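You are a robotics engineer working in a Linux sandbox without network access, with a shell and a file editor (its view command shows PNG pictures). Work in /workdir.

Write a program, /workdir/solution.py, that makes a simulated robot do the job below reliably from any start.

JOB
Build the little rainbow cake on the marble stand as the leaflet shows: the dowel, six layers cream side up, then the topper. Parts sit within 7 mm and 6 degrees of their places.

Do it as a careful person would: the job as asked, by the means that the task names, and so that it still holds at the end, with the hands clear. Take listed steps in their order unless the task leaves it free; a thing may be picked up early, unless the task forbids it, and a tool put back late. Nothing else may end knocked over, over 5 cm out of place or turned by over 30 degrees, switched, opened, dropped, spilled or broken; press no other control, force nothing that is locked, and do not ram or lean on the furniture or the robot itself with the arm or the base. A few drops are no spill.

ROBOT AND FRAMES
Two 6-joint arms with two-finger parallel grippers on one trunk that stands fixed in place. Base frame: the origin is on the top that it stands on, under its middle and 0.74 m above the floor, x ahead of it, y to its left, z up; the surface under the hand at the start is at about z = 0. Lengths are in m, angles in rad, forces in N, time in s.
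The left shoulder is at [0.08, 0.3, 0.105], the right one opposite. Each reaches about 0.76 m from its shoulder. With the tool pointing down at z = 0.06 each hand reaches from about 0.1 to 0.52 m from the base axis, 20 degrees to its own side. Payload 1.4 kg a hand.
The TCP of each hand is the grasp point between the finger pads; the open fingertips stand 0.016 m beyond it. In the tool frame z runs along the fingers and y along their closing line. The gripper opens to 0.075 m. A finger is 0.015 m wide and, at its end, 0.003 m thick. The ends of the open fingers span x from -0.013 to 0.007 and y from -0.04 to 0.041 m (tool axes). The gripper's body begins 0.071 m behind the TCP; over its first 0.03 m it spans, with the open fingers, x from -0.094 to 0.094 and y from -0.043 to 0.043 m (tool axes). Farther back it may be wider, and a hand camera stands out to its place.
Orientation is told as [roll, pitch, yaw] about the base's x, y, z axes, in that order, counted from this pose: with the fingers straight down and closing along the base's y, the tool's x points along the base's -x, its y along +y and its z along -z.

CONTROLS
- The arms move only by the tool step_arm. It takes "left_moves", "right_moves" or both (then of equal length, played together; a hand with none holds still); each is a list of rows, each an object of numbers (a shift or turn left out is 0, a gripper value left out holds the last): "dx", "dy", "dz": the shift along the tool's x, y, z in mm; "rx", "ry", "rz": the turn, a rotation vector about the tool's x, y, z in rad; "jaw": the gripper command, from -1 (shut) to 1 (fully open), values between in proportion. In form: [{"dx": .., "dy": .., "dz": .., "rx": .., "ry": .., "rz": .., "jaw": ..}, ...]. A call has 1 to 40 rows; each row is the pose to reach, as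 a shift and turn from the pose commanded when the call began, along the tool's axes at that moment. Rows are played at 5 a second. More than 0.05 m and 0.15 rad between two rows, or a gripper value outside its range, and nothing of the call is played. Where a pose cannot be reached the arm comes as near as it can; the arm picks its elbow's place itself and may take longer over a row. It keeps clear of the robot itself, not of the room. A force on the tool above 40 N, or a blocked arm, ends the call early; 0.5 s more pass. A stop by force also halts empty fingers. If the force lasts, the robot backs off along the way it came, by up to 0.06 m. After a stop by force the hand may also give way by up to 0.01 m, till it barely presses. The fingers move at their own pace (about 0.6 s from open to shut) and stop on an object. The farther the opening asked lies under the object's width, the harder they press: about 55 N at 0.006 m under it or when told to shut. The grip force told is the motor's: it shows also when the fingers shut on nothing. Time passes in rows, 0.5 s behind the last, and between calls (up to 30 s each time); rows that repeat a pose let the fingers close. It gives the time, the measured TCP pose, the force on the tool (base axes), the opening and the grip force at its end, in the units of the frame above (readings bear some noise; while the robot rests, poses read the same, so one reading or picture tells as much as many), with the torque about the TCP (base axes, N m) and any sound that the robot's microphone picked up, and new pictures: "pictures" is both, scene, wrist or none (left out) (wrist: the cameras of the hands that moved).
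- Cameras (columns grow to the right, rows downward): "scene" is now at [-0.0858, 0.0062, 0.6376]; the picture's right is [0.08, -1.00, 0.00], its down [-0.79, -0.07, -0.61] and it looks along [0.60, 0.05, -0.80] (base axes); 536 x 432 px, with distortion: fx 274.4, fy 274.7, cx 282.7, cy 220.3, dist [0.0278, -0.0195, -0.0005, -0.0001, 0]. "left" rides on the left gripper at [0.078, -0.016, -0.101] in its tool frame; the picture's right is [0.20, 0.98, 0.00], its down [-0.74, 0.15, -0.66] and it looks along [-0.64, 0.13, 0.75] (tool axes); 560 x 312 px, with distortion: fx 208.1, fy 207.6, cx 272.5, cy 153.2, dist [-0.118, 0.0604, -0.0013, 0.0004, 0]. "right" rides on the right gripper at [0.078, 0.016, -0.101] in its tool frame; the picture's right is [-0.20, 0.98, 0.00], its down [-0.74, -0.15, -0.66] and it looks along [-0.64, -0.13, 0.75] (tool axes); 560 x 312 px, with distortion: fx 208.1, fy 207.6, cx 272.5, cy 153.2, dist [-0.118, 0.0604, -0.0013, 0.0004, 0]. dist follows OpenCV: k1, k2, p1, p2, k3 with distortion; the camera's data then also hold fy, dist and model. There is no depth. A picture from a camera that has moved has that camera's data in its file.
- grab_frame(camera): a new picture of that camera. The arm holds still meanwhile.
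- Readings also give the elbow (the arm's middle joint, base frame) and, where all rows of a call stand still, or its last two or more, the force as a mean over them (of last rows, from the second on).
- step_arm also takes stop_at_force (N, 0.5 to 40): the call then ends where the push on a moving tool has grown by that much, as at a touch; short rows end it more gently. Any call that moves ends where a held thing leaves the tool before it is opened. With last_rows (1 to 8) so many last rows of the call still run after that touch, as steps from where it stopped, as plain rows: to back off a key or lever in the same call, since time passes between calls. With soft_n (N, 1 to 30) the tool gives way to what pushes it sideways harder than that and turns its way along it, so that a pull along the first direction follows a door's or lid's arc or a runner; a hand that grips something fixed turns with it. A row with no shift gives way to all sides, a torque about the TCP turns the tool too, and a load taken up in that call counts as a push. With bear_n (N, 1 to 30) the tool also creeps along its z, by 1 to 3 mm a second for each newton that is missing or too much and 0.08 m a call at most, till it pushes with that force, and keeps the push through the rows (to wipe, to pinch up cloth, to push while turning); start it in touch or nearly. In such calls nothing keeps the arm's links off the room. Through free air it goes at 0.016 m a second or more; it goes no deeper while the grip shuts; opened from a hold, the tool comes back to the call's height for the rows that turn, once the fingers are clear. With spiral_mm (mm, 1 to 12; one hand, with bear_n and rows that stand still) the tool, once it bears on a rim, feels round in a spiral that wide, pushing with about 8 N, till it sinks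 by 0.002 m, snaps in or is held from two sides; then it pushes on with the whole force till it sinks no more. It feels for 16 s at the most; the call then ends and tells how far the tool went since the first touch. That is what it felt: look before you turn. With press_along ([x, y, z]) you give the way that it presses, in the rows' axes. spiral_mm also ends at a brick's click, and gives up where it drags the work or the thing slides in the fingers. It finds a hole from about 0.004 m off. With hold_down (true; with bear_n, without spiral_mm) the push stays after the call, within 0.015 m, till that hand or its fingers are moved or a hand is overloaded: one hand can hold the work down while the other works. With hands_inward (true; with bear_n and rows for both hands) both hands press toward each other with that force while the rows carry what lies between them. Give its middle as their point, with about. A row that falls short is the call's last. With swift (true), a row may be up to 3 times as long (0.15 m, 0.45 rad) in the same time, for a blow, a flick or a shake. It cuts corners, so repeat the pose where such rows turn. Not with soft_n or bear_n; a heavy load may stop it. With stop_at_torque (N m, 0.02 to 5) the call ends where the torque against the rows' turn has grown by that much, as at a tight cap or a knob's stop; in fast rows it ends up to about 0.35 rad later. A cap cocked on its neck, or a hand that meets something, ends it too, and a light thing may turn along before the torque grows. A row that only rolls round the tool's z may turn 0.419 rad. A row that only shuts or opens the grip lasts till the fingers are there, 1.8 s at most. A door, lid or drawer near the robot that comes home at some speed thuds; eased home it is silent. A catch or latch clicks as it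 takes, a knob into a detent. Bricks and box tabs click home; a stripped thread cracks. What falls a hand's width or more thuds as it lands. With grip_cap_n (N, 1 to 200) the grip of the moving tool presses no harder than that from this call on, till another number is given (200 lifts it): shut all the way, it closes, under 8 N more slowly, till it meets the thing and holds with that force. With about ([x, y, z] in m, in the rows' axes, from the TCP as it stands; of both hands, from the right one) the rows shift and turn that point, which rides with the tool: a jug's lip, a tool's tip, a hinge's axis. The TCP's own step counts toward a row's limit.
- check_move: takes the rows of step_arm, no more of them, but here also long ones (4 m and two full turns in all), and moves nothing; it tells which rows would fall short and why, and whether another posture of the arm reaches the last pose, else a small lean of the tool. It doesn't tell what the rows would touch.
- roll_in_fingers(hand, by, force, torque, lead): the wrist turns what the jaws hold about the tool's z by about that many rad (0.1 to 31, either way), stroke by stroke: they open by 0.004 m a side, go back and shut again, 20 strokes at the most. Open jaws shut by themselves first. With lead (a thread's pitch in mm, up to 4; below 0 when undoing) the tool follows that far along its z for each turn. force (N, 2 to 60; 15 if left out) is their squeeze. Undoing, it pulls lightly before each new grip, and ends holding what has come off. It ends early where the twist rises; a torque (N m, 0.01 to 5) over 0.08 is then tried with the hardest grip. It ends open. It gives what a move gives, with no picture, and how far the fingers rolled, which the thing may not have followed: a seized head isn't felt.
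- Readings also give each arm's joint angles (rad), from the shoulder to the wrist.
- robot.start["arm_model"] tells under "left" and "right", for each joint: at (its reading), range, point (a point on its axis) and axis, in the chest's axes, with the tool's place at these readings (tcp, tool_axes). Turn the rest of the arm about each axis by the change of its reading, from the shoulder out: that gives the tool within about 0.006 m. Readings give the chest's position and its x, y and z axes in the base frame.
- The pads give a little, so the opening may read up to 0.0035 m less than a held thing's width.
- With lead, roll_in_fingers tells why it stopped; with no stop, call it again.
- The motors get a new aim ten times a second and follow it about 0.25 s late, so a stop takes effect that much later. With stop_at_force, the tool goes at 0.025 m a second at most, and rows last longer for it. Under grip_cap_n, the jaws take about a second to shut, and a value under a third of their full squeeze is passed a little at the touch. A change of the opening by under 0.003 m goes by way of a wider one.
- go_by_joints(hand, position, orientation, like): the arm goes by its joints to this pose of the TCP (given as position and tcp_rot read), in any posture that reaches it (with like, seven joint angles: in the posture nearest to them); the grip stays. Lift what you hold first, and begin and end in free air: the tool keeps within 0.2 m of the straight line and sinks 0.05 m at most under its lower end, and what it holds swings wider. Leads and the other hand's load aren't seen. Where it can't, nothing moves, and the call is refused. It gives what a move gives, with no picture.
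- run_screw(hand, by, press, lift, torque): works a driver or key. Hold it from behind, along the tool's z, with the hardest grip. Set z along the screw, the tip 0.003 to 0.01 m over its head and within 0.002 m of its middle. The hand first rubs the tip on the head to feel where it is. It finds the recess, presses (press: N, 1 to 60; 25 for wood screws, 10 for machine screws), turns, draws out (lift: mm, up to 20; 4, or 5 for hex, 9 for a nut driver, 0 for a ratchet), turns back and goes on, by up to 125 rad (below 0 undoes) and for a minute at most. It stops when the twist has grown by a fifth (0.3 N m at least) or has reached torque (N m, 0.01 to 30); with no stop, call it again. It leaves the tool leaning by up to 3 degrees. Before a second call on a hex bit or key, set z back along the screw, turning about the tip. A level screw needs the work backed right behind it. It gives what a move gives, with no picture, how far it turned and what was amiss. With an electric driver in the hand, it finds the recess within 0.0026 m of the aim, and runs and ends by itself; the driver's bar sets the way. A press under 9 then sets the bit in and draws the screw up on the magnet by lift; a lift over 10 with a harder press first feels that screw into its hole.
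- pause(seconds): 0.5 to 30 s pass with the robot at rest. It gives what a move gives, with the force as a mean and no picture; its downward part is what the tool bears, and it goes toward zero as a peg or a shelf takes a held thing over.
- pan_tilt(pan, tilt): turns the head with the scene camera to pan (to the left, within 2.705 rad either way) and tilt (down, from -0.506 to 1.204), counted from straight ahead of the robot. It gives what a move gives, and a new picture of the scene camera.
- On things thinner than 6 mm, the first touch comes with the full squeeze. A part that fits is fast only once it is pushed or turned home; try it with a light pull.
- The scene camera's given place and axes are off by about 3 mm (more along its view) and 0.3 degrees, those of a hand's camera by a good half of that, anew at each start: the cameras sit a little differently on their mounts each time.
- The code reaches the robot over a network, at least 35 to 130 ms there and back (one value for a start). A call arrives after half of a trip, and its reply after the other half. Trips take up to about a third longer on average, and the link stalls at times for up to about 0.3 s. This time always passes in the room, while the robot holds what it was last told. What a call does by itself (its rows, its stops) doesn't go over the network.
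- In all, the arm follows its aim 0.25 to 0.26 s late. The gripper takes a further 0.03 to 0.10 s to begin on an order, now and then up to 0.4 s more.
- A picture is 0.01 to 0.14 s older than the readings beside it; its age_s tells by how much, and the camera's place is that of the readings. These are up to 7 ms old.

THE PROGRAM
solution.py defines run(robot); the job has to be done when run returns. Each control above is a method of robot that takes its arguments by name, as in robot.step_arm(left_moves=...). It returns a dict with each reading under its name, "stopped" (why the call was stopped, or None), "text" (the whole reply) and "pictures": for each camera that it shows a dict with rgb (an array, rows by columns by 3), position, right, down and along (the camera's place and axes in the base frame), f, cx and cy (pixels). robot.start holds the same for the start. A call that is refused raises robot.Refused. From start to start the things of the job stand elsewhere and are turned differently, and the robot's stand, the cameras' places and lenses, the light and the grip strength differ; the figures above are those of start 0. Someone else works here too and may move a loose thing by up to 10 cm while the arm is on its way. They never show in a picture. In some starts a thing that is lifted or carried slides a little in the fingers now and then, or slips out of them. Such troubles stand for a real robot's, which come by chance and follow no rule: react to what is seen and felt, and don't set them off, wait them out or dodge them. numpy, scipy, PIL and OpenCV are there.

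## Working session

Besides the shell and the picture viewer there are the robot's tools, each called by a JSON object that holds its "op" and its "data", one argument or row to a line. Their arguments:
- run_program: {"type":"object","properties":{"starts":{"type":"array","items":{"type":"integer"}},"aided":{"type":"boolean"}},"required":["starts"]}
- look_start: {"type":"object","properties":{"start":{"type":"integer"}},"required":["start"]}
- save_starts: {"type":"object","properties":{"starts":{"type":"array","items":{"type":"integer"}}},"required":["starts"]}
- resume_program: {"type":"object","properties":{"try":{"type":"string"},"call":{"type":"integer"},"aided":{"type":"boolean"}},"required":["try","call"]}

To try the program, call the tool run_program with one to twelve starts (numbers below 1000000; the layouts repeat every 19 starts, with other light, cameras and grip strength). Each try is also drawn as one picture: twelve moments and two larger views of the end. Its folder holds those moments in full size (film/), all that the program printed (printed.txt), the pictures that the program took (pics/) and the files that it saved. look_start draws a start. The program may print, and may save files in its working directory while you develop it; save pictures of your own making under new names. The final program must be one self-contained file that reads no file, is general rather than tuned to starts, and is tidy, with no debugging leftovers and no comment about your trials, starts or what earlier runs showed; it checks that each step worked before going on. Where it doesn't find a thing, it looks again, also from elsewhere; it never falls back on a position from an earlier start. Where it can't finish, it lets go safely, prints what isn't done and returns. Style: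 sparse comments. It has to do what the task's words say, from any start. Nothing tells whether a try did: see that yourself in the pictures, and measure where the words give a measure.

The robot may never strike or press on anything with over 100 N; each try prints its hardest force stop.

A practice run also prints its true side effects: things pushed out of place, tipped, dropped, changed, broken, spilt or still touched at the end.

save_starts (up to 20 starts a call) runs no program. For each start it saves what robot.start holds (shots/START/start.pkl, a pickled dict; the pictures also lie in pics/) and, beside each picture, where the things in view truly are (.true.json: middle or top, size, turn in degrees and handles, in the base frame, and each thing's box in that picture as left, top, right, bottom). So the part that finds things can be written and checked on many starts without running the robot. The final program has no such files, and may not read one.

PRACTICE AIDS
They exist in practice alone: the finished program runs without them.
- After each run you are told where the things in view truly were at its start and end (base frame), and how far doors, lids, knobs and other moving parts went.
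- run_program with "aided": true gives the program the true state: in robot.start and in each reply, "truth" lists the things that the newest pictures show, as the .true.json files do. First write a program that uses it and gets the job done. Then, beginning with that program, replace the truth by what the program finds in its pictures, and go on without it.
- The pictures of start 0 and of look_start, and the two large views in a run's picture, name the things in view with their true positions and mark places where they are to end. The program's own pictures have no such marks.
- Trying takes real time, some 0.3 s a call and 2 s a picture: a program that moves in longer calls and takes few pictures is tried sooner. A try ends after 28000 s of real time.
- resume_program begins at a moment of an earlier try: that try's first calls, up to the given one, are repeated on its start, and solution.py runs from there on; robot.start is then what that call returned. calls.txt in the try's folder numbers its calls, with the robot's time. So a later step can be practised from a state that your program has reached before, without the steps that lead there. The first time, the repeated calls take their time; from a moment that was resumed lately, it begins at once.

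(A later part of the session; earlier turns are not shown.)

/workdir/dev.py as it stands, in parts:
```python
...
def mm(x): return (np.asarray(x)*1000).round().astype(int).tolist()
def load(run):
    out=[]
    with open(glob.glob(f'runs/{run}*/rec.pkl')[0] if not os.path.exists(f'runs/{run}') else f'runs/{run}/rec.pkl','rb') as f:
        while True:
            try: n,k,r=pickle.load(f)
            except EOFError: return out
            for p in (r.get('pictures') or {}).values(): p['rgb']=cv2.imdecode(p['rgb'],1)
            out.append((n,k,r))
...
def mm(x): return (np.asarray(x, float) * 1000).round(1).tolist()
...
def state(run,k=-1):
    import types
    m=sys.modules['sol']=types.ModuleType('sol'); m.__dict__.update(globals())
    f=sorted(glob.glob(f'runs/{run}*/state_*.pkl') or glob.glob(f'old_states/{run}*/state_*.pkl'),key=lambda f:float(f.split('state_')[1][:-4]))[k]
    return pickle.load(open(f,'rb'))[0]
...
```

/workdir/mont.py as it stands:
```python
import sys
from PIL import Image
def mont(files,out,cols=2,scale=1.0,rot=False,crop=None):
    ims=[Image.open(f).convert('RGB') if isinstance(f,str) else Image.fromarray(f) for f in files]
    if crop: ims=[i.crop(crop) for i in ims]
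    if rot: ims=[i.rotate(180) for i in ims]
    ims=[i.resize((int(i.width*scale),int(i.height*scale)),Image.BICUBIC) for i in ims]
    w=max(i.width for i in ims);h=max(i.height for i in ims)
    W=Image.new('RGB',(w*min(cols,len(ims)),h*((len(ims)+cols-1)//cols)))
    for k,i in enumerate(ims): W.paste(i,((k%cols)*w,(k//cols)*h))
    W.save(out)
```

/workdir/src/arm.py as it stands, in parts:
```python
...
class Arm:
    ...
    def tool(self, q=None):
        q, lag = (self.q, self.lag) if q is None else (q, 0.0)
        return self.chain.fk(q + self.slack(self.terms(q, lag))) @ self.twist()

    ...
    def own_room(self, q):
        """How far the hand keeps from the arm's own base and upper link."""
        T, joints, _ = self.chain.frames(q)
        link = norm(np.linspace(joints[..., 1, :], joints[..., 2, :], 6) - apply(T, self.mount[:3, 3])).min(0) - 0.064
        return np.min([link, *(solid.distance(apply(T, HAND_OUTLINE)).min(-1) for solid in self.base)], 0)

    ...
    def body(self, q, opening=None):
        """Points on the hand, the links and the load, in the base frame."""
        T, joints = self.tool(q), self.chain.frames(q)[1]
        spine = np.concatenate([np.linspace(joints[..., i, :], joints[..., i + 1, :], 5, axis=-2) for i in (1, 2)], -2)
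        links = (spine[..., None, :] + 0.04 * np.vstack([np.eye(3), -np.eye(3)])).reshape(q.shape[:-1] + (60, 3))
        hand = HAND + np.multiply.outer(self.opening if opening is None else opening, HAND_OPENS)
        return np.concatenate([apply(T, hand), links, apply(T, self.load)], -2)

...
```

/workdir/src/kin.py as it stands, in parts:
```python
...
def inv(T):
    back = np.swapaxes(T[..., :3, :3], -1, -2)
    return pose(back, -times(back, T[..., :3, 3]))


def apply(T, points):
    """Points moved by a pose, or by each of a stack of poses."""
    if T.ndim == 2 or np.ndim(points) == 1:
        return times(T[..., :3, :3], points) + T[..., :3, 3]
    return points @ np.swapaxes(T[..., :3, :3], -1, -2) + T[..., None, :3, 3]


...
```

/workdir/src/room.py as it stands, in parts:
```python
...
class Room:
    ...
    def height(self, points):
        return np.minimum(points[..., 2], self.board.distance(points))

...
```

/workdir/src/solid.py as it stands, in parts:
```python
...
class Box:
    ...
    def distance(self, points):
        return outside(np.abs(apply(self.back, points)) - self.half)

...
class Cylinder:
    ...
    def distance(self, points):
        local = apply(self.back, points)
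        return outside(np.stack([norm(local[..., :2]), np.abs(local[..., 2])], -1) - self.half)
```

```bash
cd /workdir && cat src/arm.py
```

```text
# One finger's outline in the tool's axes, y counted from its pad.
TIP_BACK, TIP_PAD, TIP_OUT = (-0.0065, 0, 0.016), (0.0063, 0, 0.016), (0.0063, 0.0027, 0.016)
WAIST, SHOULDER, BACK = (0.0068, 0.0071, -0.0114), (0.0069, 0.0232, -0.05), (-0.0463, 0, -0.04)
ROOT_PAD, ROOT_OUT, ROOT_BACK = (0.007, 0, -0.071), (0.007, 0.025, -0.071), (-0.068, 0, -0.071)
WIDE, NARROW, PALM = 0.075, 0.004, -0.066
# The command's lead at which each joint breaks free; the signs keep the tool's own swing small.
STICTION = np.array([0.012, 0.024, -0.027, 0.026, 0.022, 0.016])
WEIGHTS = np.array([0, 0, 11, 7, 2.5, 4, 8])
LEVERS = (np.triu(np.tile(WEIGHTS, (7, 1))) - np.diag(np.cumsum(WEIGHTS[::-1])[::-1]))[:6]
ERROR_MEAN = np.r_[np.zeros(18), [-0.004, -0.001, -0.001, -0.004, -0.004, -0.005], np.zeros(6)]
ERROR_SPREAD = np.repeat([0.05, 0.05, 0.02, 0.02, 0.008, 0.008, 0.002, 0.002, 0.001, 0.004], 3)


def on_finger(points, opening, side):
    return (np.array(points) + [0, opening / 2, 0]) * [1, side, 1]


def hand_points():
    """Points on the shut hand's surface in the tool's axes, and how each moves as it opens."""
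    edges = [(TIP_BACK, ROOT_BACK), (TIP_PAD, ROOT_PAD), (TIP_OUT, WAIST), (WAIST, SHOULDER), (SHOULDER, ROOT_OUT),
             ((-0.0065, 0.0027, 0.016), (-0.075, 0.022, -0.071)), (ROOT_OUT, (-0.075, 0.022, -0.071))]
    finger = np.vstack([np.linspace(a, b, 1 + int(norm(np.subtract(a, b)) / 0.016), False) for a, b in edges])
    body = grid(np.linspace(-0.094, 0.007, 5), np.linspace(-0.045, 0.045, 4), (-0.07, -0.1)).T
    wrist = np.vstack([ring(0.04, z, 8) - [0.044, 0, 0] for z in (-0.13, -0.165, -0.2)])
    camera = np.vstack([grid((0.07, 0.097), (-0.03, 0, 0.03), (-0.09, -0.125)).T, grid((0.03, 0.05), [0], [-0.105]).T])
    points = np.vstack([finger, finger * [1, -1, 1], body, wrist, camera])
    return points, along(LEFT, np.repeat([0.5, -0.5, 0], [len(finger), len(finger), len(points) - 2 * len(finger)]))


HAND, HAND_OPENS = hand_points()
HAND_CORNERS = np.vstack([grid([0.097], (-0.03, 0.03), (-0.09, -0.125)).T, grid((-0.094, 0.007), (-0.045, 0.045), [-0.07]).T])
HAND_OUTLINE = np.vstack([HAND_CORNERS, (0.097, 0, -0.09), *(on_finger([TIP_OUT, SHOULDER, BACK], WIDE, side) for side in (1, -1))])


class Arm:
    """One arm. Joint angles are as read; tool() and solve() add the errors that the pictures have shown."""

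    def __init__(self, side, start, picture):
        chest = pose(np.array(start["chest axes"]).T, start["chest position"])
        self.side, self.chain = side, Chain(start["arm_model"][side], chest)
        self.errors, self.aim, self.load, self.whim = ERROR_MEAN.copy(), None, np.zeros((0, 3)), 0.0
        foot = pose(p=self.chain.foot * [1, 1, 0])
        self.base = [Box(foot, [0.047, 0.11, 0.06]), Cylinder(shifted(foot, 0.008 * AHEAD), 0.058, 0.11)]
        self.shoulder = Cylinder(shifted(foot, 0.008 * AHEAD), 0.053, 0.16)
        self.read(start)
        self.lens = View(picture)
        self.told_mount = self.mount = inv(self.chain.fk(self.q)) @ self.lens.told
        self.droop = np.array([0.002, 0.002, 0.006, 0, 0, 0.001])

    def read(self, reply):
        axes = Rotation.from_euler("xyz", reply[self.side + "_tcp_rot"]).as_matrix() @ TOOL_DOWN
        self.q = self.chain.ik(pose(axes, reply[self.side + "_position"]))
        self.opening = reply[self.side + "_opening"]
        self.lag = np.zeros(6) if self.aim is None else np.clip((self.aim - self.q) / np.abs(0.6 * STICTION), -1, 1)

    def terms(self, q, lag=0.0):
        """How zero offset, gain, sag and backlash add to the joint angles."""
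        T, points, axes = self.chain.frames(q)
        masses = np.concatenate([points, apply(T, [-0.035, 0, -0.09])[..., None, :]], -2)
        torque = (np.cross(UP, LEVERS @ masses) * axes).sum(-1)
        return np.stack(np.broadcast_arrays(1.0, q - self.chain.at, torque, lag), -2)

    def slack(self, terms):
        return (terms * self.errors[:24].reshape(4, 6)).sum(-2)

    def twist(self):
        return pose(rot(self.errors[27:]), self.errors[24:27])

    def tool(self, q=None):
        q, lag = (self.q, self.lag) if q is None else (q, 0.0)
        return self.chain.fk(q + self.slack(self.terms(q, lag))) @ self.twist()

    def solve(self, T, margin=0.07):
        """Joint angles for a pose or a stack of them; NaN where they are out of reach."""
        q = true = self.chain.ik(T @ inv(self.twist()))
        for _ in range(3):
            q = true - self.slack(self.terms(q))
        return np.where(self.leeway(q).min(-1, keepdims=True) > margin, q, np.nan)

    def own_room(self, q):
        """How far the hand keeps from the arm's own base and upper link."""
        T, joints, _ = self.chain.frames(q)
        link = norm(np.linspace(joints[..., 1, :], joints[..., 2, :], 6) - apply(T, self.mount[:3, 3])).min(0) - 0.064
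        return np.min([link, *(solid.distance(apply(T, HAND_OUTLINE)).min(-1) for solid in self.base)], 0)

    def leeway(self, q):
        joints = np.minimum(q - np.maximum(self.chain.low, [-1.6, -1.3, 0.3, -2, 0.25, -3]),
                            np.minimum(self.chain.high, [2.0, 2, 2.8, 2, 2.9, 3]) - q)
        return np.concatenate([joints, self.own_room(q)[..., None] / 0.085], -1)

    def strain(self, q):
        """How awkward a posture is; whim turns the wrist's favourite one."""
        tight = np.maximum(1 - self.leeway(q) / [0.3, 0.3, 0.6, 0.3, 0.3, 0.3, 0.3], 0)
        strain = tight ** 2 @ [1, 1, 1, 1, 1, 1, 3] + 0.6 * (q[..., 4] - np.pi / 2 - self.whim) ** 2 + 0.2 * (q[..., 5] - 2 * self.whim) ** 2
        return np.where(np.isnan(strain), np.inf, strain)

    def body(self, q, opening=None):
        """Points on the hand, the links and the load, in the base frame."""
        T, joints = self.tool(q), self.chain.frames(q)[1]
        spine = np.concatenate([np.linspace(joints[..., i, :], joints[..., i + 1, :], 5, axis=-2) for i in (1, 2)], -2)
        links = (spine[..., None, :] + 0.04 * np.vstack([np.eye(3), -np.eye(3)])).reshape(q.shape[:-1] + (60, 3))
        hand = HAND + np.multiply.outer(self.opening if opening is None else opening, HAND_OPENS)
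        return np.concatenate([apply(T, hand), links, apply(T, self.load)], -2)

    def own_mask(self, opening):
        mask = np.zeros((self.lens.h, self.lens.w), np.uint8)
        pieces = [[TIP_BACK, TIP_PAD, TIP_OUT, WAIST, ROOT_PAD, ROOT_BACK], [WAIST, SHOULDER, ROOT_OUT, ROOT_PAD, BACK]]
        pieces = [on_finger(p, opening, side) for p in pieces for side in (1, -1)]
        for piece in pieces + [grid((0.007, -0.07), (-0.05, 0.05), (PALM, -0.1)).T]:
            corners = self.lens.pixels(apply(inv(self.mount), piece)).round().astype(np.int32)
            cv2.fillConvexPoly(mask, cv2.convexHull(corners), 1)
        return cv2.dilate(mask, np.ones((5, 5))) > 0

    def view(self, picture):
        view = View(picture)
        self.q = self.chain.ik(view.told @ inv(self.told_mount))
        view.arm, view.q, view.lag, view.opening = self, self.q, self.lag, self.opening
        view.T = self.tool() @ self.mount
        view.robot |= self.own_mask(self.opening)
        return view

    def find_mount(self, views):
        """Shift the camera on its mount till the fingers' edges lie where the pictures show them."""
        edges = [(BACK, TIP_BACK, 6), (TIP_PAD, TIP_OUT, 2), (TIP_OUT, WAIST, 3), (WAIST, SHOULDER, 5)]
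        points, ahead = [], []
        for side in (1, -1):
            for a, b, n in edges:
                a, b = on_finger([a, b], views[0].opening, side)
                points.extend(np.linspace(a, b, n + 2)[1:-1])
                ahead.extend([unit(b - a) * side * 1e-4] * n)

        def drawn(shift, offset=0):
            return self.lens.pixels(apply(inv(shifted(self.told_mount, shift * 1e-3)), np.add(points, offset)))

        shift = np.zeros(3)
        for reach in (9, 4):
            uv = drawn(shift)
            normal = unit(drawn(shift, ahead) - uv)[:, ::-1] * [1, -1]
            steps = np.arange(-reach, reach, 0.25)
            u, v = np.moveaxis(uv[:, None] + steps[:, None] * normal[:, None], -1, 0).astype(np.float32)
            profile = np.mean([cv2.remap(view.rgb.max(-1), u, v, cv2.INTER_LINEAR) for view in views], 0)
            seen = uv + steps[ndimage.gaussian_filter1d(profile, 3, order=1).argmax(1), None] * normal
            shift = least_squares(lambda s: np.r_[((drawn(s) - seen) * normal).sum(1) / 0.4, s / 1.5], shift,
                                  loss="soft_l1").x
        self.mount = shifted(self.told_mount, shift * 1e-3)


class Calibration:
    """Fits both arms' errors and the places of landmarks to all that the hand cameras have seen."""

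    def __init__(self, arms):
        self.arms, self.sightings = arms, []
        self.mean, self.spread = np.tile(ERROR_MEAN, 2), np.tile(ERROR_SPREAD, 2)
        self.x = self.mean.copy()

    def landmark(self, p, spread):
        self.mean, self.spread, self.x = np.r_[self.mean, p], np.r_[self.spread, spread], np.r_[self.x, p]
        return slice(len(self.x) - 3, len(self.x))

    def add(self, view, marks):
        """marks: (landmark, place as the view shows it, whether its size told its distance)."""
        if marks:
            marks = [(mark, apply(inv(view.T), p), ranged) for mark, p, ranged in marks]
            self.sightings.append((view.arm, view.q, view.arm.terms(view.q, view.lag), marks))

    def solve(self, tolerances=(20, 8, 4, 4)):
        for tolerance in tolerances:
            H = np.diag(self.spread ** -2)
            g = H @ (self.mean - self.x)
            for arm, q, terms, marks in self.sightings:
                T, joints = arm.chain.jacobian(q + arm.slack(terms))
                camera, first = T @ arm.twist() @ arm.mount, 30 * self.arms.index(arm)
                effects = np.c_[np.tile(joints, 4) * terms.ravel(), np.kron(np.eye(2), T[:3, :3])]
                J, miss, play = np.zeros((3 * len(marks), len(self.x))), [], []
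                for rows, (mark, local, ranged) in zip(np.split(J, len(marks)), marks):
                    far, ray = norm(local), unit(camera[:3, :3] @ local)
                    depth = np.outer(ray, ray)
                    W = (np.eye(3) - depth) / (0.002 * far) + ranged * depth / (0.025 * far ** 2 + 0.005 * far)
                    p = apply(camera, local if ranged else unit(local) * norm(self.x[mark] - camera[:3, 3]))
                    W /= np.sqrt(1 + (norm(W @ (self.x[mark] - p)) / tolerance) ** 2)
                    moved = W @ np.c_[np.eye(3), np.cross(p - T[:3, 3], np.eye(3))]
                    rows[:, first:first + 30], rows[:, mark] = moved @ effects, -W
                    miss.extend(W @ (self.x[mark] - p))
                    play.extend(moved @ joints * 0.0015)
                weighted = J.T @ np.linalg.inv(np.eye(len(J)) + np.dot(play, np.transpose(play)))
                H, g = H + weighted @ J, g + weighted @ miss
            self.x = self.x + np.linalg.solve(H, g)
            self.arms[0].errors, self.arms[1].errors = self.x[:30], self.x[30:60]


class Trouble(Exception):
    """A step did not work."""


# A picture or a pose that the numerics cannot handle counts as a failed step too.
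FAULTS = (Trouble, ValueError, IndexError, cv2.error)


class Rig:
    """Plays joint paths through step_arm and keeps track of what was commanded."""

    def __init__(self, robot):
        self.robot, self.screen = robot, None
        at_rest = {**robot.start, **robot.pause(seconds=1.0)}
        self.arms = [Arm(side, at_rest, self.picture(side)) for side in ("left", "right")]

    def other(self, arm):
        return self.arms[1 - self.arms.index(arm)]

    def call(self, control, **arguments):
        try:
            reply = getattr(self.robot, control)(**arguments)
        except self.robot.Refused as refusal:
            raise Trouble(f"refused: {refusal}") from refusal
        for arm in self.arms:
            arm.read(reply)
        return reply

    def anchor(self, arm, q):
        """Command an absolute pose, so that the rows that follow have a known origin."""
        arm.aim = np.clip(q, arm.chain.low + 0.01, arm.chain.high - 0.01)
        T = arm.chain.fk(arm.aim)
        angles = Rotation.from_matrix(T[:3, :3] @ TOOL_DOWN).as_euler("xyz")
        self.call("go_by_joints", hand=arm.side, position=T[:3, 3].tolist(), orientation=angles.tolist(),
                  like=np.insert(arm.aim, 2, 0).tolist())

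    def play(self, paths, opening=None):
        """Follow a path for each arm; the fingers go to the opening over the last rows."""
        if any(np.isnan(path).any() for path in paths.values()):
            raise Trouble("a move is out of reach")
        count = max(len(path) for path in paths.values())
        for first in range(0, count, 40):
            moves, before, numbers = {}, [arm.aim for arm in paths], range(first, min(first + 40, count))
            for arm, path in paths.items():
                path = np.take(path, numbers, 0, mode="clip")
                steps, arm.aim = inv(arm.chain.fk(arm.aim)) @ arm.chain.fk(path), path[-1]
                rows = np.c_[steps[:, :3, 3] * 1000, rotvec(steps[:, :3, :3])].tolist()
                for number, row in zip(numbers, rows):
                    row += [] if opening is None or number < count - 4 else [float(2 * opening / WIDE - 1)]
                moves[arm.side + "_moves"] = [dict(zip(("dx", "dy", "dz", "rx", "ry", "rz", "jaw"), row)) for row in rows]
            try:
                reply = self.call("step_arm", **moves)
            except Trouble:
                for arm, aim in zip(paths, before):
                    arm.aim = aim
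                raise
            if reply["stopped"] or "out of reach" in reply["text"]:
                for arm in self.arms:
                    arm.aim = arm.q
                raise Trouble(reply["stopped"] or "a move fell short")

    def move(self, arm, *paths, opening=None):
        self.play({arm: np.vstack(paths)}, opening)

    def settle(self, arm, *paths):
        """Follow the paths, then let a dying swing leave the joints at their end despite friction."""
        rows = np.vstack(paths)
        aim = rows[-1] - arm.droop
        self.move(arm, rows[:-1] - arm.droop, shaken([aim] * 18, 1.25, 0.45), aim)
        arm.droop += 0.4 * np.clip(np.nan_to_num(arm.solve(arm.tool(), -1) - rows[-1]), -0.006, 0.006)

    def glide(self, arm, goal, step=0.008):
        """Go straight toward the goal, as far as the arm reaches."""
        rows = line(arm, arm.tool(), goal, step)
        rows = rows[np.logical_and.accumulate(reached(rows))]
        if len(rows):
            self.move(arm, shaken(rows))

    def grip(self, arm, opening):
        self.move(arm, [arm.aim] * 2, opening=opening)

    def picture(self, camera):
        return self.robot.grab_frame(camera=camera)["pictures"][camera]

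    def look(self, arm):
        view = arm.view(self.picture(arm.side))
        view.screen = self.screen
        return view

    def overlook(self, pan):
        return View(self.call("pan_tilt", pan=pan, tilt=0.95)["pictures"]["scene"])


def spaced(arm, corners, step=0.035, angle=0.11):
    """Joint rows through these corners, no farther apart than a row may be."""
    rows = []
    for a, b in zip(corners, corners[1:]):
        poses = arm.chain.fk(np.linspace(a, b, 9))
        moves = inv(poses[:-1]) @ poses[1:]
        most = max(norm(moves[:, :3, 3]).max() / step, norm(rotvec(moves[:, :3, :3])).max() / angle)
        rows.extend(np.linspace(a, b, int(np.ceil(8 * most - 0.02)) + 1)[1:])
    return np.array(rows[:-1] + [corners[-1]])


def line(arm, start, goal, step=0.008):
    """Joint rows that carry the tool straight from one pose to another."""
    shift, twist = goal[:3, 3] - start[:3, 3], rotvec(goal[:3, :3] @ start[:3, :3].T)
    parts = np.linspace(0, 1, 2 + int(max(norm(shift) / step, norm(twist) / 0.03)))[1:]
    return arm.solve(pose(turn(twist, parts) @ start[:3, :3], start[:3, 3] + along(shift, parts)), 0.03)


def shaken(rows, first=1.0, last=1.0):
    """The same rows with a swing laid over them that keeps the joints from sticking."""
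    sides = (-1) ** (np.arange(len(rows)) // 2)
    return np.vstack([rows + along(STICTION, np.linspace(first, last, len(rows)) * sides), rows[-1]])
```

```bash
cd /workdir && cat pv.py; cat dev.py | head -70; sed -n 57,72p runs/036_start131/log.txt | cut -c1-250; python3 pv.py 036_start131 41 43 49 60; ls runs/036_start131/film
```

```text
from dev import *
run=sys.argv[1]; R=load(run); ims=[]
for n in sys.argv[2:]:
    r=R[int(n)][2]; p=list(r['pictures'].values())[0]['rgb']; im=np.ascontiguousarray(p[::-1,::-1] if p.shape[1]==560 else p)
    cv2.putText(im,n,(5,18),0,.6,(255,255,0),2); ims.append(im)
mont(ims,'v/a.png',2 if len(ims)<5 else 3,1.3 if len(ims)<5 else 0.95)
import os; os.environ["OMP_NUM_THREADS"]=os.environ["OPENBLAS_NUM_THREADS"]="1"; import cv2; cv2.setNumThreads(1)
import pickle,glob,json,sys,time,os
from mont import mont
for f in ['kin','solid','cam']+[x for x in ['render','find','topper','arm','room','parts','plan','job'] if os.path.exists(f'src/{x}.py')]: exec(compile(open(f'src/{f}.py').read(),f'src/{f}.py','exec'))
np.set_printoptions(precision=4,suppress=True,linewidth=200)
def crop(v,p,r=0.05,size=300,img=None):
    uv=v.project(np.array(p)); k=r*v.f[0]/np.linalg.norm(v.T[:3,3]-p); s=size/(2*k)
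    M=np.array([[-s,0,size/2+s*uv[0]],[0,-s,size/2+s*uv[1]]]) if v.w==560 else np.array([[s,0,size/2-s*uv[0]],[0,s,size/2-s*uv[1]]])
    return cv2.warpAffine(np.clip(v.rgb if img is None else img,0,255).astype(np.uint8),M,(size,size),flags=cv2.INTER_CUBIC)
def shot(s):
    d=pickle.load(open(f'shots/{s}/start.pkl','rb')); T={}
    for c in ['scene','left','right']:
        for t in json.load(open(f'shots/{s}/pics/000_{c}.true.json'))['things']: T[t['name']]=t
    return d,T
def mm(x): return (np.asarray(x)*1000).round().astype(int).tolist()
def load(run):
    out=[]
    with open(glob.glob(f'runs/{run}*/rec.pkl')[0] if not os.path.exists(f'runs/{run}') else f'runs/{run}/rec.pkl','rb') as f:
        while True:
            try: n,k,r=pickle.load(f)
            except EOFError: return out
            for p in (r.get('pictures') or {}).values(): p['rgb']=cv2.imdecode(p['rgb'],1)
            out.append((n,k,r))
class Replay:
    """Feeds recorded replies back, in order."""
    class Refused(Exception): pass
    class End(BaseException): pass
    def __init__(s,run,upto=10**9):
        s.R=load(run); s.start=s.R[0][2]; s.n=0; s.truth={t['name']:t for t in s.start.get('truth') or []}; s.upto=upto; s.t=0
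        globals()['_REC']=s
    def __getattr__(s,name):
        def call(**k):
            if s.n+1>=len(s.R) or s.n>=s.upto or s.R[s.n+1][0]!=name: raise s.End(f'{s.n} {name}')
            s.n+=1; r=s.R[s.n][2]; s.t=r.get('t',s.t)
            for t in r.get('truth') or []: s.truth[t['name']]=t
            if 'refused' in r: raise s.Refused(r['refused'])
            return r
        return call
def log(*a): print('[%d]'%_REC.n,*a)
def truth(part):
    t = _REC.truth.get({'dowel': 'cake dowel', 'topper': 'rainbow topper'}.get(part.name, part.name + ' sponge layer'))
    return ('TRUE', [round(x * 1000) for x in t['centre']], t.get('tilt'), t.get('yaw')) if t else ''
def mm(x): return (np.asarray(x, float) * 1000).round(1).tolist()
def outline(v,shape,T,r=0.07,size=380,at=None,col=(255,0,0)):
    p=apply(T,shape.hull).mean(0) if at is None else at
    im=crop(v,p,r,size); uv=v.project(p); s=size/(2*r*v.f[0]/np.linalg.norm(v.T[:3,3]-p))*(-1 if v.w==560 else 1)
    g=np.stack(np.meshgrid(np.arange(size),np.arange(size)),-1); C=inv(T)@v.T
    d,n,k=shape.cast(C[:3,3],v.rays((g-size/2)/s+uv).reshape(-1,3)@C[:3,:3].T)
    m=(k>=0).reshape(size,size).astype(np.uint8); e=(m-cv2.erode(m,np.ones((3,3))))>0
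    e&=((g.sum(-1)//4)%2==0); im[e]=col
    return im
class _REC: n=0; truth={}
COL=np.array([[235,235,235],[190,190,190],[120,80,40],[120,40,160],[30,70,200],[30,150,50],[230,210,20],[240,130,20],[210,30,30]],np.uint8)
def drawing(v,shape,T,r=0.05,size=200):
    p=apply(T,shape.middle)
    im=crop(v,p,r,size); uv=v.project(p); s=size/(2*r*v.f[0]/np.linalg.norm(v.T[:3,3]-p))*(-1 if v.w==560 else 1)
    g=np.stack(np.meshgrid(np.arange(size),np.arange(size)),-1); C=inv(T)@v.T
    d,n,k=shape.cast(C[:3,3],v.rays((g-size/2)/s+uv).reshape(-1,3)@C[:3,:3].T); k=k.reshape(size,size)
    b=im.copy(); b[k>=0]=COL[k[k>=0]]
    return np.hstack([im,b])
def checkpoint(b): pass
def trouble_hook(b): pass
def state(run,k=-1):
    import types
    m=sys.modules['sol']=types.ModuleType('sol'); m.__dict__.update(globals())
    f=sorted(glob.glob(f'runs/{run}*/state_*.pkl') or glob.glob(f'old_states/{run}*/state_*.pkl'),key=lambda f:float(f.split('state_')[1][:-4]))[k]
    return pickle.load(open(f,'rb'))[0]
def views_of(run,k=0,st=None):
    b=state(st or run,k); R=load(run); out={}
    for n,(name,kw,r) in enumerate(R):
[66 149s] TROUBLE purple the fingers do not get round it ('TRUE', [168, -4, 15], 16, 169.0) 
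[66 149s] CHECKPOINT
[72 161s] stock ([332.5, -47.5, 4.0], np.float32(0.53)) [581.2, 262.5, 134.5] ([355.0, -55.0, 42.0], np.float32(0.79))
[72 161s] search purple ([166.7, -5.7, 10.6], [-144.2, 53.4, 988.1]) ('TRUE', [168, -4, 15], 16, 169.0)
[72 161s] choose purple left 0.93 lean 0.47 width [75.0, 56.0] q [ 1.2744 -0.0757  2.3663  0.341   1.6618 -0.0263]
[74 168s]    guesses [(438, [-144.2, 53.4, 988.1]), (358, [0.0, 0.0, 1000.0]), (256, [-573.6, -0.0, 819.2])]
[74 168s] spot [-0.2, 1.7, -1.0] ([175.1, -4.1, 8.0], [-252.1, 25.5, 967.4], np.float32(0.87)) was [166.7, -5.7, 10.6] ('TRUE', [168, -4, 15], 16, 169.0)
[74 168s] choose purple left 0.22 lean 0.47 width [75.0, 56.0] q [ 1.3198 -0.0607  2.3745  0.3036  1.7776 -0.0626]
[76 176s] at grasp [175.7, -5.7, 6.7] [-224.0, -4.6, 974.6] 0.8 off [-0.8, 0.1, 3.0] lag [-2.8, 1.1, -5.0, -3.1, -1.1, -1.8] ('TRUE', [168, -4, 15], 16, 169.0)
[77 178s] opening 55.3 ('TRUE', [168, -4, 16], 16, 169.0)
[78 180s] seat cost 0.59 layover inf
[78 180s] viewpoint right 145 [0.0, 0.28, 0.36, -0.5, 0.05] room 42.9 cos 0.34
[81 185s]    left held [365.1, -46.9, 179.0] [30.2, -66.4, 997.3] 0.84 mouth [365.0, -53.2, 138.6] [5.5, 8.3, 1000.0] 0.16
[82 185s]    right held [363.6, -39.2, 179.8] [15.9, -50.2, 998.6] 0.85 mouth [366.7, -49.0, 137.1] [5.1, -6.1, 1000.0] 0.25
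[82 185s]    resid 1.3
[82 185s] offset [-4.0, 9.1, 43.2] miss [0.7, 3.8] axis [1.4, -36.4] mouth [369.1, -56.0, 134.1] ('TRUE', [356, -43, 188], 2, -154.0) ('TRUE', [361, -51, 78], 0, -64.0)
00_0s.png
01_33s.png
02_56s.png
03_82s.png
04_106s.png
05_123s.png
06_161s.png
07_205s.png
08_265s.png
09_334s.png
10_395s.png
11_483s.png
```

View /workdir/v/a.png

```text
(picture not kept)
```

```bash
cd /workdir && cat src/room.py src/plan.py
```

```text
def apart(points, others):
    return np.minimum(cKDTree(others.reshape(-1, 3)).query(points, distance_upper_bound=0.1)[0].min(-1), 0.1)


class Room:
    """The board, the stand and the other solids on the table, by name."""

    def __init__(self, rig):
        self.rig, self.board, self.stand = rig, None, None
        self.things = {"trunk": Cylinder(np.eye(4), 0.035, 0.7), "trunk foot": Cylinder(np.eye(4), 0.058, 0.08)}

    def height(self, points):
        return np.minimum(points[..., 2], self.board.distance(points))

    def distance(self, arm, points, skip=()):
        other = self.rig.other(arm)
        solids = [solid for name, solid in self.things.items() if name not in skip] + [*other.base, other.shoulder]
        return np.min([solid.distance(points) for solid in solids], 0)

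    def off_board(self, p):
        return outside(np.abs(apply(self.board.back, p))[..., :2] - BOARD_HALF[:2])

    def landing(self, view, p, height):
        """Where the line of sight to p is that high over the stand, the board or the table."""
        uv = view.project(p)
        p = view.at_height(uv, STAND_TOP + height)
        if self.stand is not None and norm((p - self.stand)[:2]) < STAND_R:
            return p
        outward = self.off_board(view.at_height(uv, BOARD + height))
        return view.at_height(uv, height + BOARD * np.clip(1 - outward / 0.035, 0, 1))

    def rested(self, view, shape, found):
        """The same fit, moved along the line of sight till the thing rests on what is under it."""
        middle = apply(found.T, shape.middle)
        height = middle[2] - apply(found.T, shape.hull)[:, 2].min()
        return Fit(shifted(found.T, self.landing(view, middle, height) - middle), found.match)

    def room_for(self, arm, q, opening, others):
        body = arm.body(q, opening)
        return np.minimum(np.minimum(self.distance(arm, body), self.height(body)).min(-1), apart(body, others) - 0.013)

    def raised(self, arm, q, z, inward):
        T = arm.tool(q)
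        out, side, _ = turn(UP, arm.chain.bearing(T[:3, 3])).T
        p = T[:3, 3] + max(z - T[2, 3], 0) * UP - inward * out
        found = arm.solve(pose(turn(-side, np.arange(0, 1.0, 0.12)) @ T[:3, :3], p), 0.03)
        return found[reached(found)][0] if reached(found).any() else q

    def route(self, arm, goal, opening, wanted=0.028):
        """The shortest way to the goal that keeps clear, and by how much it fails to."""
        ends, other = np.array([arm.aim, goal]), self.rig.other(arm)
        others = other.body(other.q)
        places, rooms = arm.tool(ends)[:, :3, 3], self.room_for(arm, ends, opening, others)
        detours = [[self.raised(arm, q, z, inward) for inward in (0, 0.06, 0.13)] for z in (0, 0.09, 0.13, 0.17, 0.21, 0.26)
                   for q in ends]
        ways = [[arm.aim, a, b, goal] for leaving, coming in zip(detours[::2], detours[1::2]) for a in leaving for b in coming]
        lengths = norm(np.diff(arm.chain.fk(np.array(ways))[..., :3, 3], axis=1)).sum(1)
        best = None, np.inf
        for i in np.argsort(lengths):
            rows = spaced(arm, ways[i], 0.015, 0.1)
            gone = norm(arm.tool(rows)[:, None, :3, 3] - places)
            need = np.minimum(wanted, (rooms - 0.004 + 0.22 * gone).min(1))
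            lack = max((need - self.room_for(arm, rows, opening, others)).max(), -3 * arm.own_room(rows).min())
            if lack < best[1]:
                best = spaced(arm, ways[i]), lack
            if lack <= 0:
                break
        return best

    def viewpoint(self, arm, target, points, busy, beside, slope):
        """Joint angles at which this hand's camera sees the points round a target from the side, clear of the busy arm."""
        around, far, rise, pan, dip = grid(np.linspace(-0.8, 0.8, 9), (0.19, 0.215, 0.24, 0.28), slope + np.array([-0.12, 0, 0.12]),
                                           np.linspace(-0.5, 0.5, 5), (0.05, 0.18, 0.3))
        heading = arm.chain.bearing(target) + around
        rays = turn(UP, heading) @ turn(LEFT, rise) @ AHEAD
        R = tool_axes(heading + pan, 0.85 - rise + dip)
        tools = pose(R, target - along(rays, far) - R @ arm.mount[:3, 3])
        q = arm.solve(tools)
        uv = arm.lens.pixels(apply(inv(tools @ arm.mount), target + points))
        free = ndimage.distance_transform_edt(np.pad(~arm.own_mask(NARROW)[1:-1, 1:-1], 1))
        shown = ndimage.map_coordinates(free, [uv[..., 1], uv[..., 0]], order=0).min(-1)
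        costs = arm.strain(q) + 15 * far + 4 * (across(rays) @ across(beside)) ** 4 + 25 * (rise - slope) ** 2
        i = np.flatnonzero(reached(q) & (shown > 14))
        room = self.room_for(arm, q[i], NARROW, busy)
        if not (room > 0.008).any():
            return None
        j = np.argmin(costs[i] + (np.maximum(0.04 - room, 0) / 0.01) ** 2)
        log('viewpoint', arm.side, len(i), [float(x[i[j]].round(2)) for x in (around, far, rise, pan, dip)], 'room', mm(room[j]), 'cos', (across(rays[i[j]]) @ across(beside)).round(2))
        return q[i[j]]


HOVER, NEAR = 0.038, 0.009
EASY, HARD, HOPELESS, REGRASP = 3.5, 8.0, 50.0, 2.0
ASIDE = np.linspace(-2.4, 2.4, 25)[:, None]
# The room that each point of the hand and the links needs at a grasp: none at the fingertips.
MARGINS = np.r_[np.clip(0.2 * (norm(HAND - 0.016 * UP) - 0.008), 0, 0.012), np.full(60, 0.012)]


def gape(width):
    return np.minimum(width + 0.028, WIDE)


class Option:
    def __init__(self, cost=np.inf, arm=None, index=None, T=None):
        self.cost, self.arm, self.index, self.T = cost, arm, index, T

    def __lt__(self, other):
        return self.cost < other.cost


class Planner:
    """Chooses grasps and poses for one part by how strained and how cramped they are."""

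    def __init__(self, room, part, mouth):
        self.room, self.part, self.mouth = room, part, mouth
        _, some, family = np.unique(np.c_[part.lean, part.level, part.costs], True, True, axis=0)
        self.onward = {}
        for arm in room.rig.arms:
            costs = self.seat_costs(arm, part.grasps[some], part.widths[some])[:, family.ravel()]
            self.onward[arm] = part.costs + (costs + part.facing * np.cos(self.yaws(arm, part.grasps)) ** 2).min(0)

    def clear_costs(self, arm, q, widths, skip=()):
        """q holds some stations for each grasp."""
        body = arm.body(q, gape(widths))[..., :len(MARGINS), :]
        edge = np.where(body[..., 2] < BOARD, self.room.off_board(body), np.inf)
        gaps = np.minimum(self.room.distance(arm, body, (self.part.name, *skip)), edge)
        fits = ((gaps > 0.6 * MARGINS) & (self.room.height(body) > MARGINS)).all((0, -1))
        return np.where(fits, ((0.014 + MARGINS - gaps).max((0, -1), initial=0) / 0.007) ** 2, np.inf)

    def yaws(self, arm, grasps):
        return arm.chain.bearing(self.mouth) + ASIDE - angle_about(UP, LEFT, grasps[:, :3, 1])

    def seat_costs(self, arm, grasps, widths):
        tools, down = pose(turn(UP, self.yaws(arm, grasps)), self.mouth) @ grasps, self.part.reach_down(grasps)
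        seated = shifted(tools, along(-UP, down))
        q = arm.solve(np.array([shifted(tools, HOVER * UP), seated, self.part.backed(seated)]))
        costs = arm.strain(q).max(0) + 0.6 * ASIDE ** 2 + (self.part.depth - down) / 0.015
        i = np.nonzero(np.isfinite(costs))
        costs[i] += 0.2 * self.clear_costs(arm, q[:, i[0], i[1]], widths[i[1]], ("dowel", "cake"))
        return costs

    def seat(self, arm, grasps, widths):
        """The best tool pose for one grasp with the part at the mouth of its place."""
        yaws = self.yaws(arm, grasps)
        costs = self.seat_costs(arm, grasps, widths) + self.part.facing * np.cos(yaws) ** 2
        return Option(costs.min(), arm, 0, pose(turn(UP, yaws.flat[costs.argmin()]), self.mouth) @ grasps[0])

    def stations(self, arm, tools):
        return arm.solve(np.array([tools, self.part.backed(tools, 0.4), self.part.backed(tools), shifted(tools, self.part.lift * UP)]))

    def reach_costs(self, arm, tools):
        costs = np.full(tools.shape[:-2], np.inf)
        i = apply(tools, HAND_CORNERS)[..., 2].min(-1) > 0.012
        i[i] = arm.leeway(arm.chain.ik(tools[i])).min(-1) > -0.05
        costs[i] = arm.strain(self.stations(arm, tools[i])).max(0)
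        return costs

    def best_grasp(self, arm, T, grasps, widths, further):
        best, tools = Option(), T @ grasps
        costs, some = further.copy(), np.isfinite(further)
        costs[some] += self.reach_costs(arm, tools[some])
        for i in np.array_split(np.argsort(costs), 1 + len(costs) // 50):
            i = i[costs[i] < best.cost]
            if len(i):
                total = costs[i] + self.clear_costs(arm, self.stations(arm, tools[i]), widths[i])
                best = min(best, Option(total.min(), arm, i[total.argmin()], T))
        return best

    def free_places(self, arm):
        places = grid(np.arange(0.18, 0.5, 0.02), np.arange(-0.42, 0.43, 0.02), [BOARD]).T
        edge = self.room.off_board(places)
        places[edge > 0, 2] = 0
        room = np.minimum(self.room.distance(arm, places + 0.01 * UP, [self.part.name]), 1.6 * np.abs(edge))
        reach = norm((places - arm.chain.foot)[:, :2])
        return places[[np.argmax(np.minimum(room, 0.11) - 0.5 * np.abs(reach - wanted)) for wanted in (0.22, 0.33)]]

    def rests(self, arm, turns):
        """Poses in which the part touches the table at a free place."""
        part, turns = self.part, (turn(UP, circle(12))[:, None] @ turns).reshape(-1, 3, 3)
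        origins = -np.c_[times(turns, part.middle)[:, :2], (part.shape.hull @ turns[:, 2].T).min(0)]
        return pose(turns, self.free_places(arm)[:, None] + origins).reshape(-1, 4, 4)

    def set_aside(self, arm, hold):
        """The lowest pose that the held part can be let go in."""
        poses = self.rests(arm, tipped(0, *grid(np.linspace(0, np.pi, 13), circle(12))))
        return poses[np.argmin(self.reach_costs(arm, poses @ inv(hold)) + 200 * apply(poses, self.part.middle)[:, 2])]

    def layover(self, arm, grasps, widths, so_far, twice=True):
        """The best of these grasps for laying the part down so that it can be taken up in a better one, and that pose."""
        part, poses = self.part, self.rests(arm, self.part.resting)
        so_far = so_far + REGRASP + part.rolling * (np.abs(poses[:, 2:3, 2]) < 0.5)
        bounds = (so_far + self.reach_costs(arm, poses[:, None] @ grasps)).min(1)
        useful, i = np.flatnonzero(self.onward[arm] < EASY)[::2], np.isfinite(bounds)
        again = self.onward[arm][useful] + self.reach_costs(arm, poses[i, None] @ part.grasps[useful])
        bounds[i] += again.min(1, initial=EASY)
        best, order, tilts = Option(), np.argsort(bounds), poses[:, 2, 2].round(1)
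        likely = [k for n, k in enumerate(order) if n < 10 or (tilts[order[:n]] == tilts[k]).sum() < 6]
        for further in range(1 + twice):
            for k in likely if best.cost > HARD else ():
                if bounds[k] < best.cost:
                    option = self.best_grasp(arm, poses[k], grasps, widths, so_far[k])
                    if option < best:
                        option.cost += min(self.best_way(poses[k], further).cost, HOPELESS)
                    best = min(best, option)
        return best

    def best_way(self, T, layovers, bias=lambda arm: 0):
        part, tools = self.part, T @ self.part.grasps
        best = min(self.best_grasp(arm, T, part.grasps, part.widths, onward + bias(arm)) for arm, onward in self.onward.items())
        for arm in self.onward if layovers and best.cost > EASY else ():
            costs = self.reach_costs(arm, tools) + bias(arm)
            i = np.flatnonzero(costs + REGRASP < best.cost)
            costs = costs[i] + self.clear_costs(arm, self.stations(arm, tools[i]), part.widths[i])
            i, costs = i[costs + REGRASP < best.cost], costs[costs + REGRASP < best.cost]
            if len(i):
                some = slice(None, None, 1 + len(i) // 120)
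                option = self.layover(arm, part.grasps[i[some]], part.widths[i[some]], costs[some], layovers > 1)
                if option < best:
                    best = Option(option.cost, arm, i[some][option.index], option.T)
        return best

    def choose(self, present=None, reluctance=0.0):
        """The arm and the grasp to take the part with; an arm that is present would rather not turn its hand."""
        part = self.part
        gap = self.room.height(apply(part.T, part.shape.hull)).min()
        T = shifted(part.T, -gap * (gap < 0.012) * UP)

        def within(angle, tool):
            return np.einsum("nij,ij->n", (T @ part.grasps)[:, :3, :3], tool[:3, :3]) > 1 + 2 * np.cos(angle)

        def bias(arm):
            crossing = max(-np.sign(arm.chain.foot[1]) * T[1, 3], 0)
            return 4 * crossing + sum(within(0.45, tool) for tool in part.missed) - (arm is present) * reluctance * within(0.245, arm.tool())

        return self.best_way(T, 2, bias)
```

```bash
cd /workdir && cat > t103.py <<'E'
from dev import *
R=load('036_start131'); b=state('036_start131',1)
for n in (40,42,44,46,48,59,61,63,65,75):
    r=R[n][2]; s='left' if n>70 else 'right'
    print(n,R[n][0],r[s+'_position'],r[s+'_ft_force'],r[s+'_wrist_torque'])
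arm=b.busy; body=arm.body(arm.q)
for k,s in b.room.things.items():
    d=s.distance(body); print(k,mm(d.min()),mm(apply(inv(arm.tool()),body[d.argmin()])))
h=b.room.height(body); print('floor',mm(h.min()),mm(apply(inv(arm.tool()),body[h.argmin()])))
print(arm.own_room(arm.q))
for n in (0,41,43,49,53,54,55,56,72):
    for t in R[n][2].get('truth') or []:
        if 'yellow' in t['name']: print(n,t['centre'],t.get('tilt'),t.get('yaw'))
E
python3 t103.py
```

```text
40 step_arm [0.1607, -0.0352, 0.0738] [1.4, -0.2, 2.8] [-0.06, 0.08, -0.01]
42 step_arm [0.171, -0.0168, 0.027] [-0.6, -4.4, 4.0] [-0.09, 0.14, 0.11]
44 step_arm [0.1705, -0.0164, 0.0269] [0.1, -3.8, 5.2] [-0.13, 0.29, 0.15]
46 step_arm [0.1709, -0.0167, 0.027] [-1.0, -3.3, 6.1] [-0.08, 0.27, 0.18]
48 step_arm [0.1711, -0.0168, 0.0268] [-1.7, -5.4, 8.0] [-0.03, 0.33, 0.17]
59 step_arm [0.175, -0.0176, 0.0251] [-0.5, -2.0, 3.8] [-0.07, 0.1, 0.08]
61 step_arm [0.1747, -0.0173, 0.0251] [-0.4, -4.2, 6.4] [-0.18, 0.17, 0.09]
63 step_arm [0.1748, -0.0173, 0.025] [-0.7, -4.9, 6.3] [-0.23, 0.19, 0.12]
65 step_arm [0.1744, -0.0168, 0.0248] [0.5, -4.1, 8.6] [-0.26, 0.25, 0.17]
75 step_arm [0.1716, 0.0128, 0.0215] [-0.6, 0.5, -0.5] [-0.01, -0.02, 0.0]
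trunk 49.2 [-61.7, 59.1, -70.8]
trunk foot 33.2 [-34.4, 60.1, -70.7]
leaflet 311.7 [-6.7, -40.8, 15.9]
stand 86.1 [6.7, -50.4, -24.4]
orange 154.2 [-23.8, -45.6, -5.9]
yellow 43.1 [96.8, -0.1, -89.8]
red 160.0 [-15.3, -43.2, 5.0]
blue 97.2 [96.9, -30.1, -89.9]
purple 6.2 [-6.7, -38.1, 15.9]
green 284.2 [-15.3, -43.2, 5.0]
brown 143.2 [196.9, 47.8, -195.6]
pink 210.4 [96.9, -30.1, -89.9]
cloth 284.4 [-94.1, -45.8, -70.3]
rest 235.2 [96.9, -30.1, -89.9]
topper 262.1 [6.8, -61.0, -50.2]
dowel 144.0 [6.8, -61.0, -50.2]
cake 131.7 [6.8, -55.7, -37.3]
floor 4.8 [5.8, 39.1, 16.2]
0.04885908391833043
0 [0.185, -0.123, 0.016] 0 117.0
41 [0.185, -0.123, 0.016] 0 117.0
43 [0.185, -0.123, 0.016] 0 117.0
49 [0.185, -0.123, 0.016] 0 117.0
53 [0.185, -0.123, 0.016] 0 117.0
54 [0.185, -0.123, 0.016] 0 117.0
55 [0.185, -0.123, 0.016] 0 117.0
56 [0.185, -0.123, 0.016] 0 117.0
72 [0.185, -0.123, 0.016] 0 117.0
```

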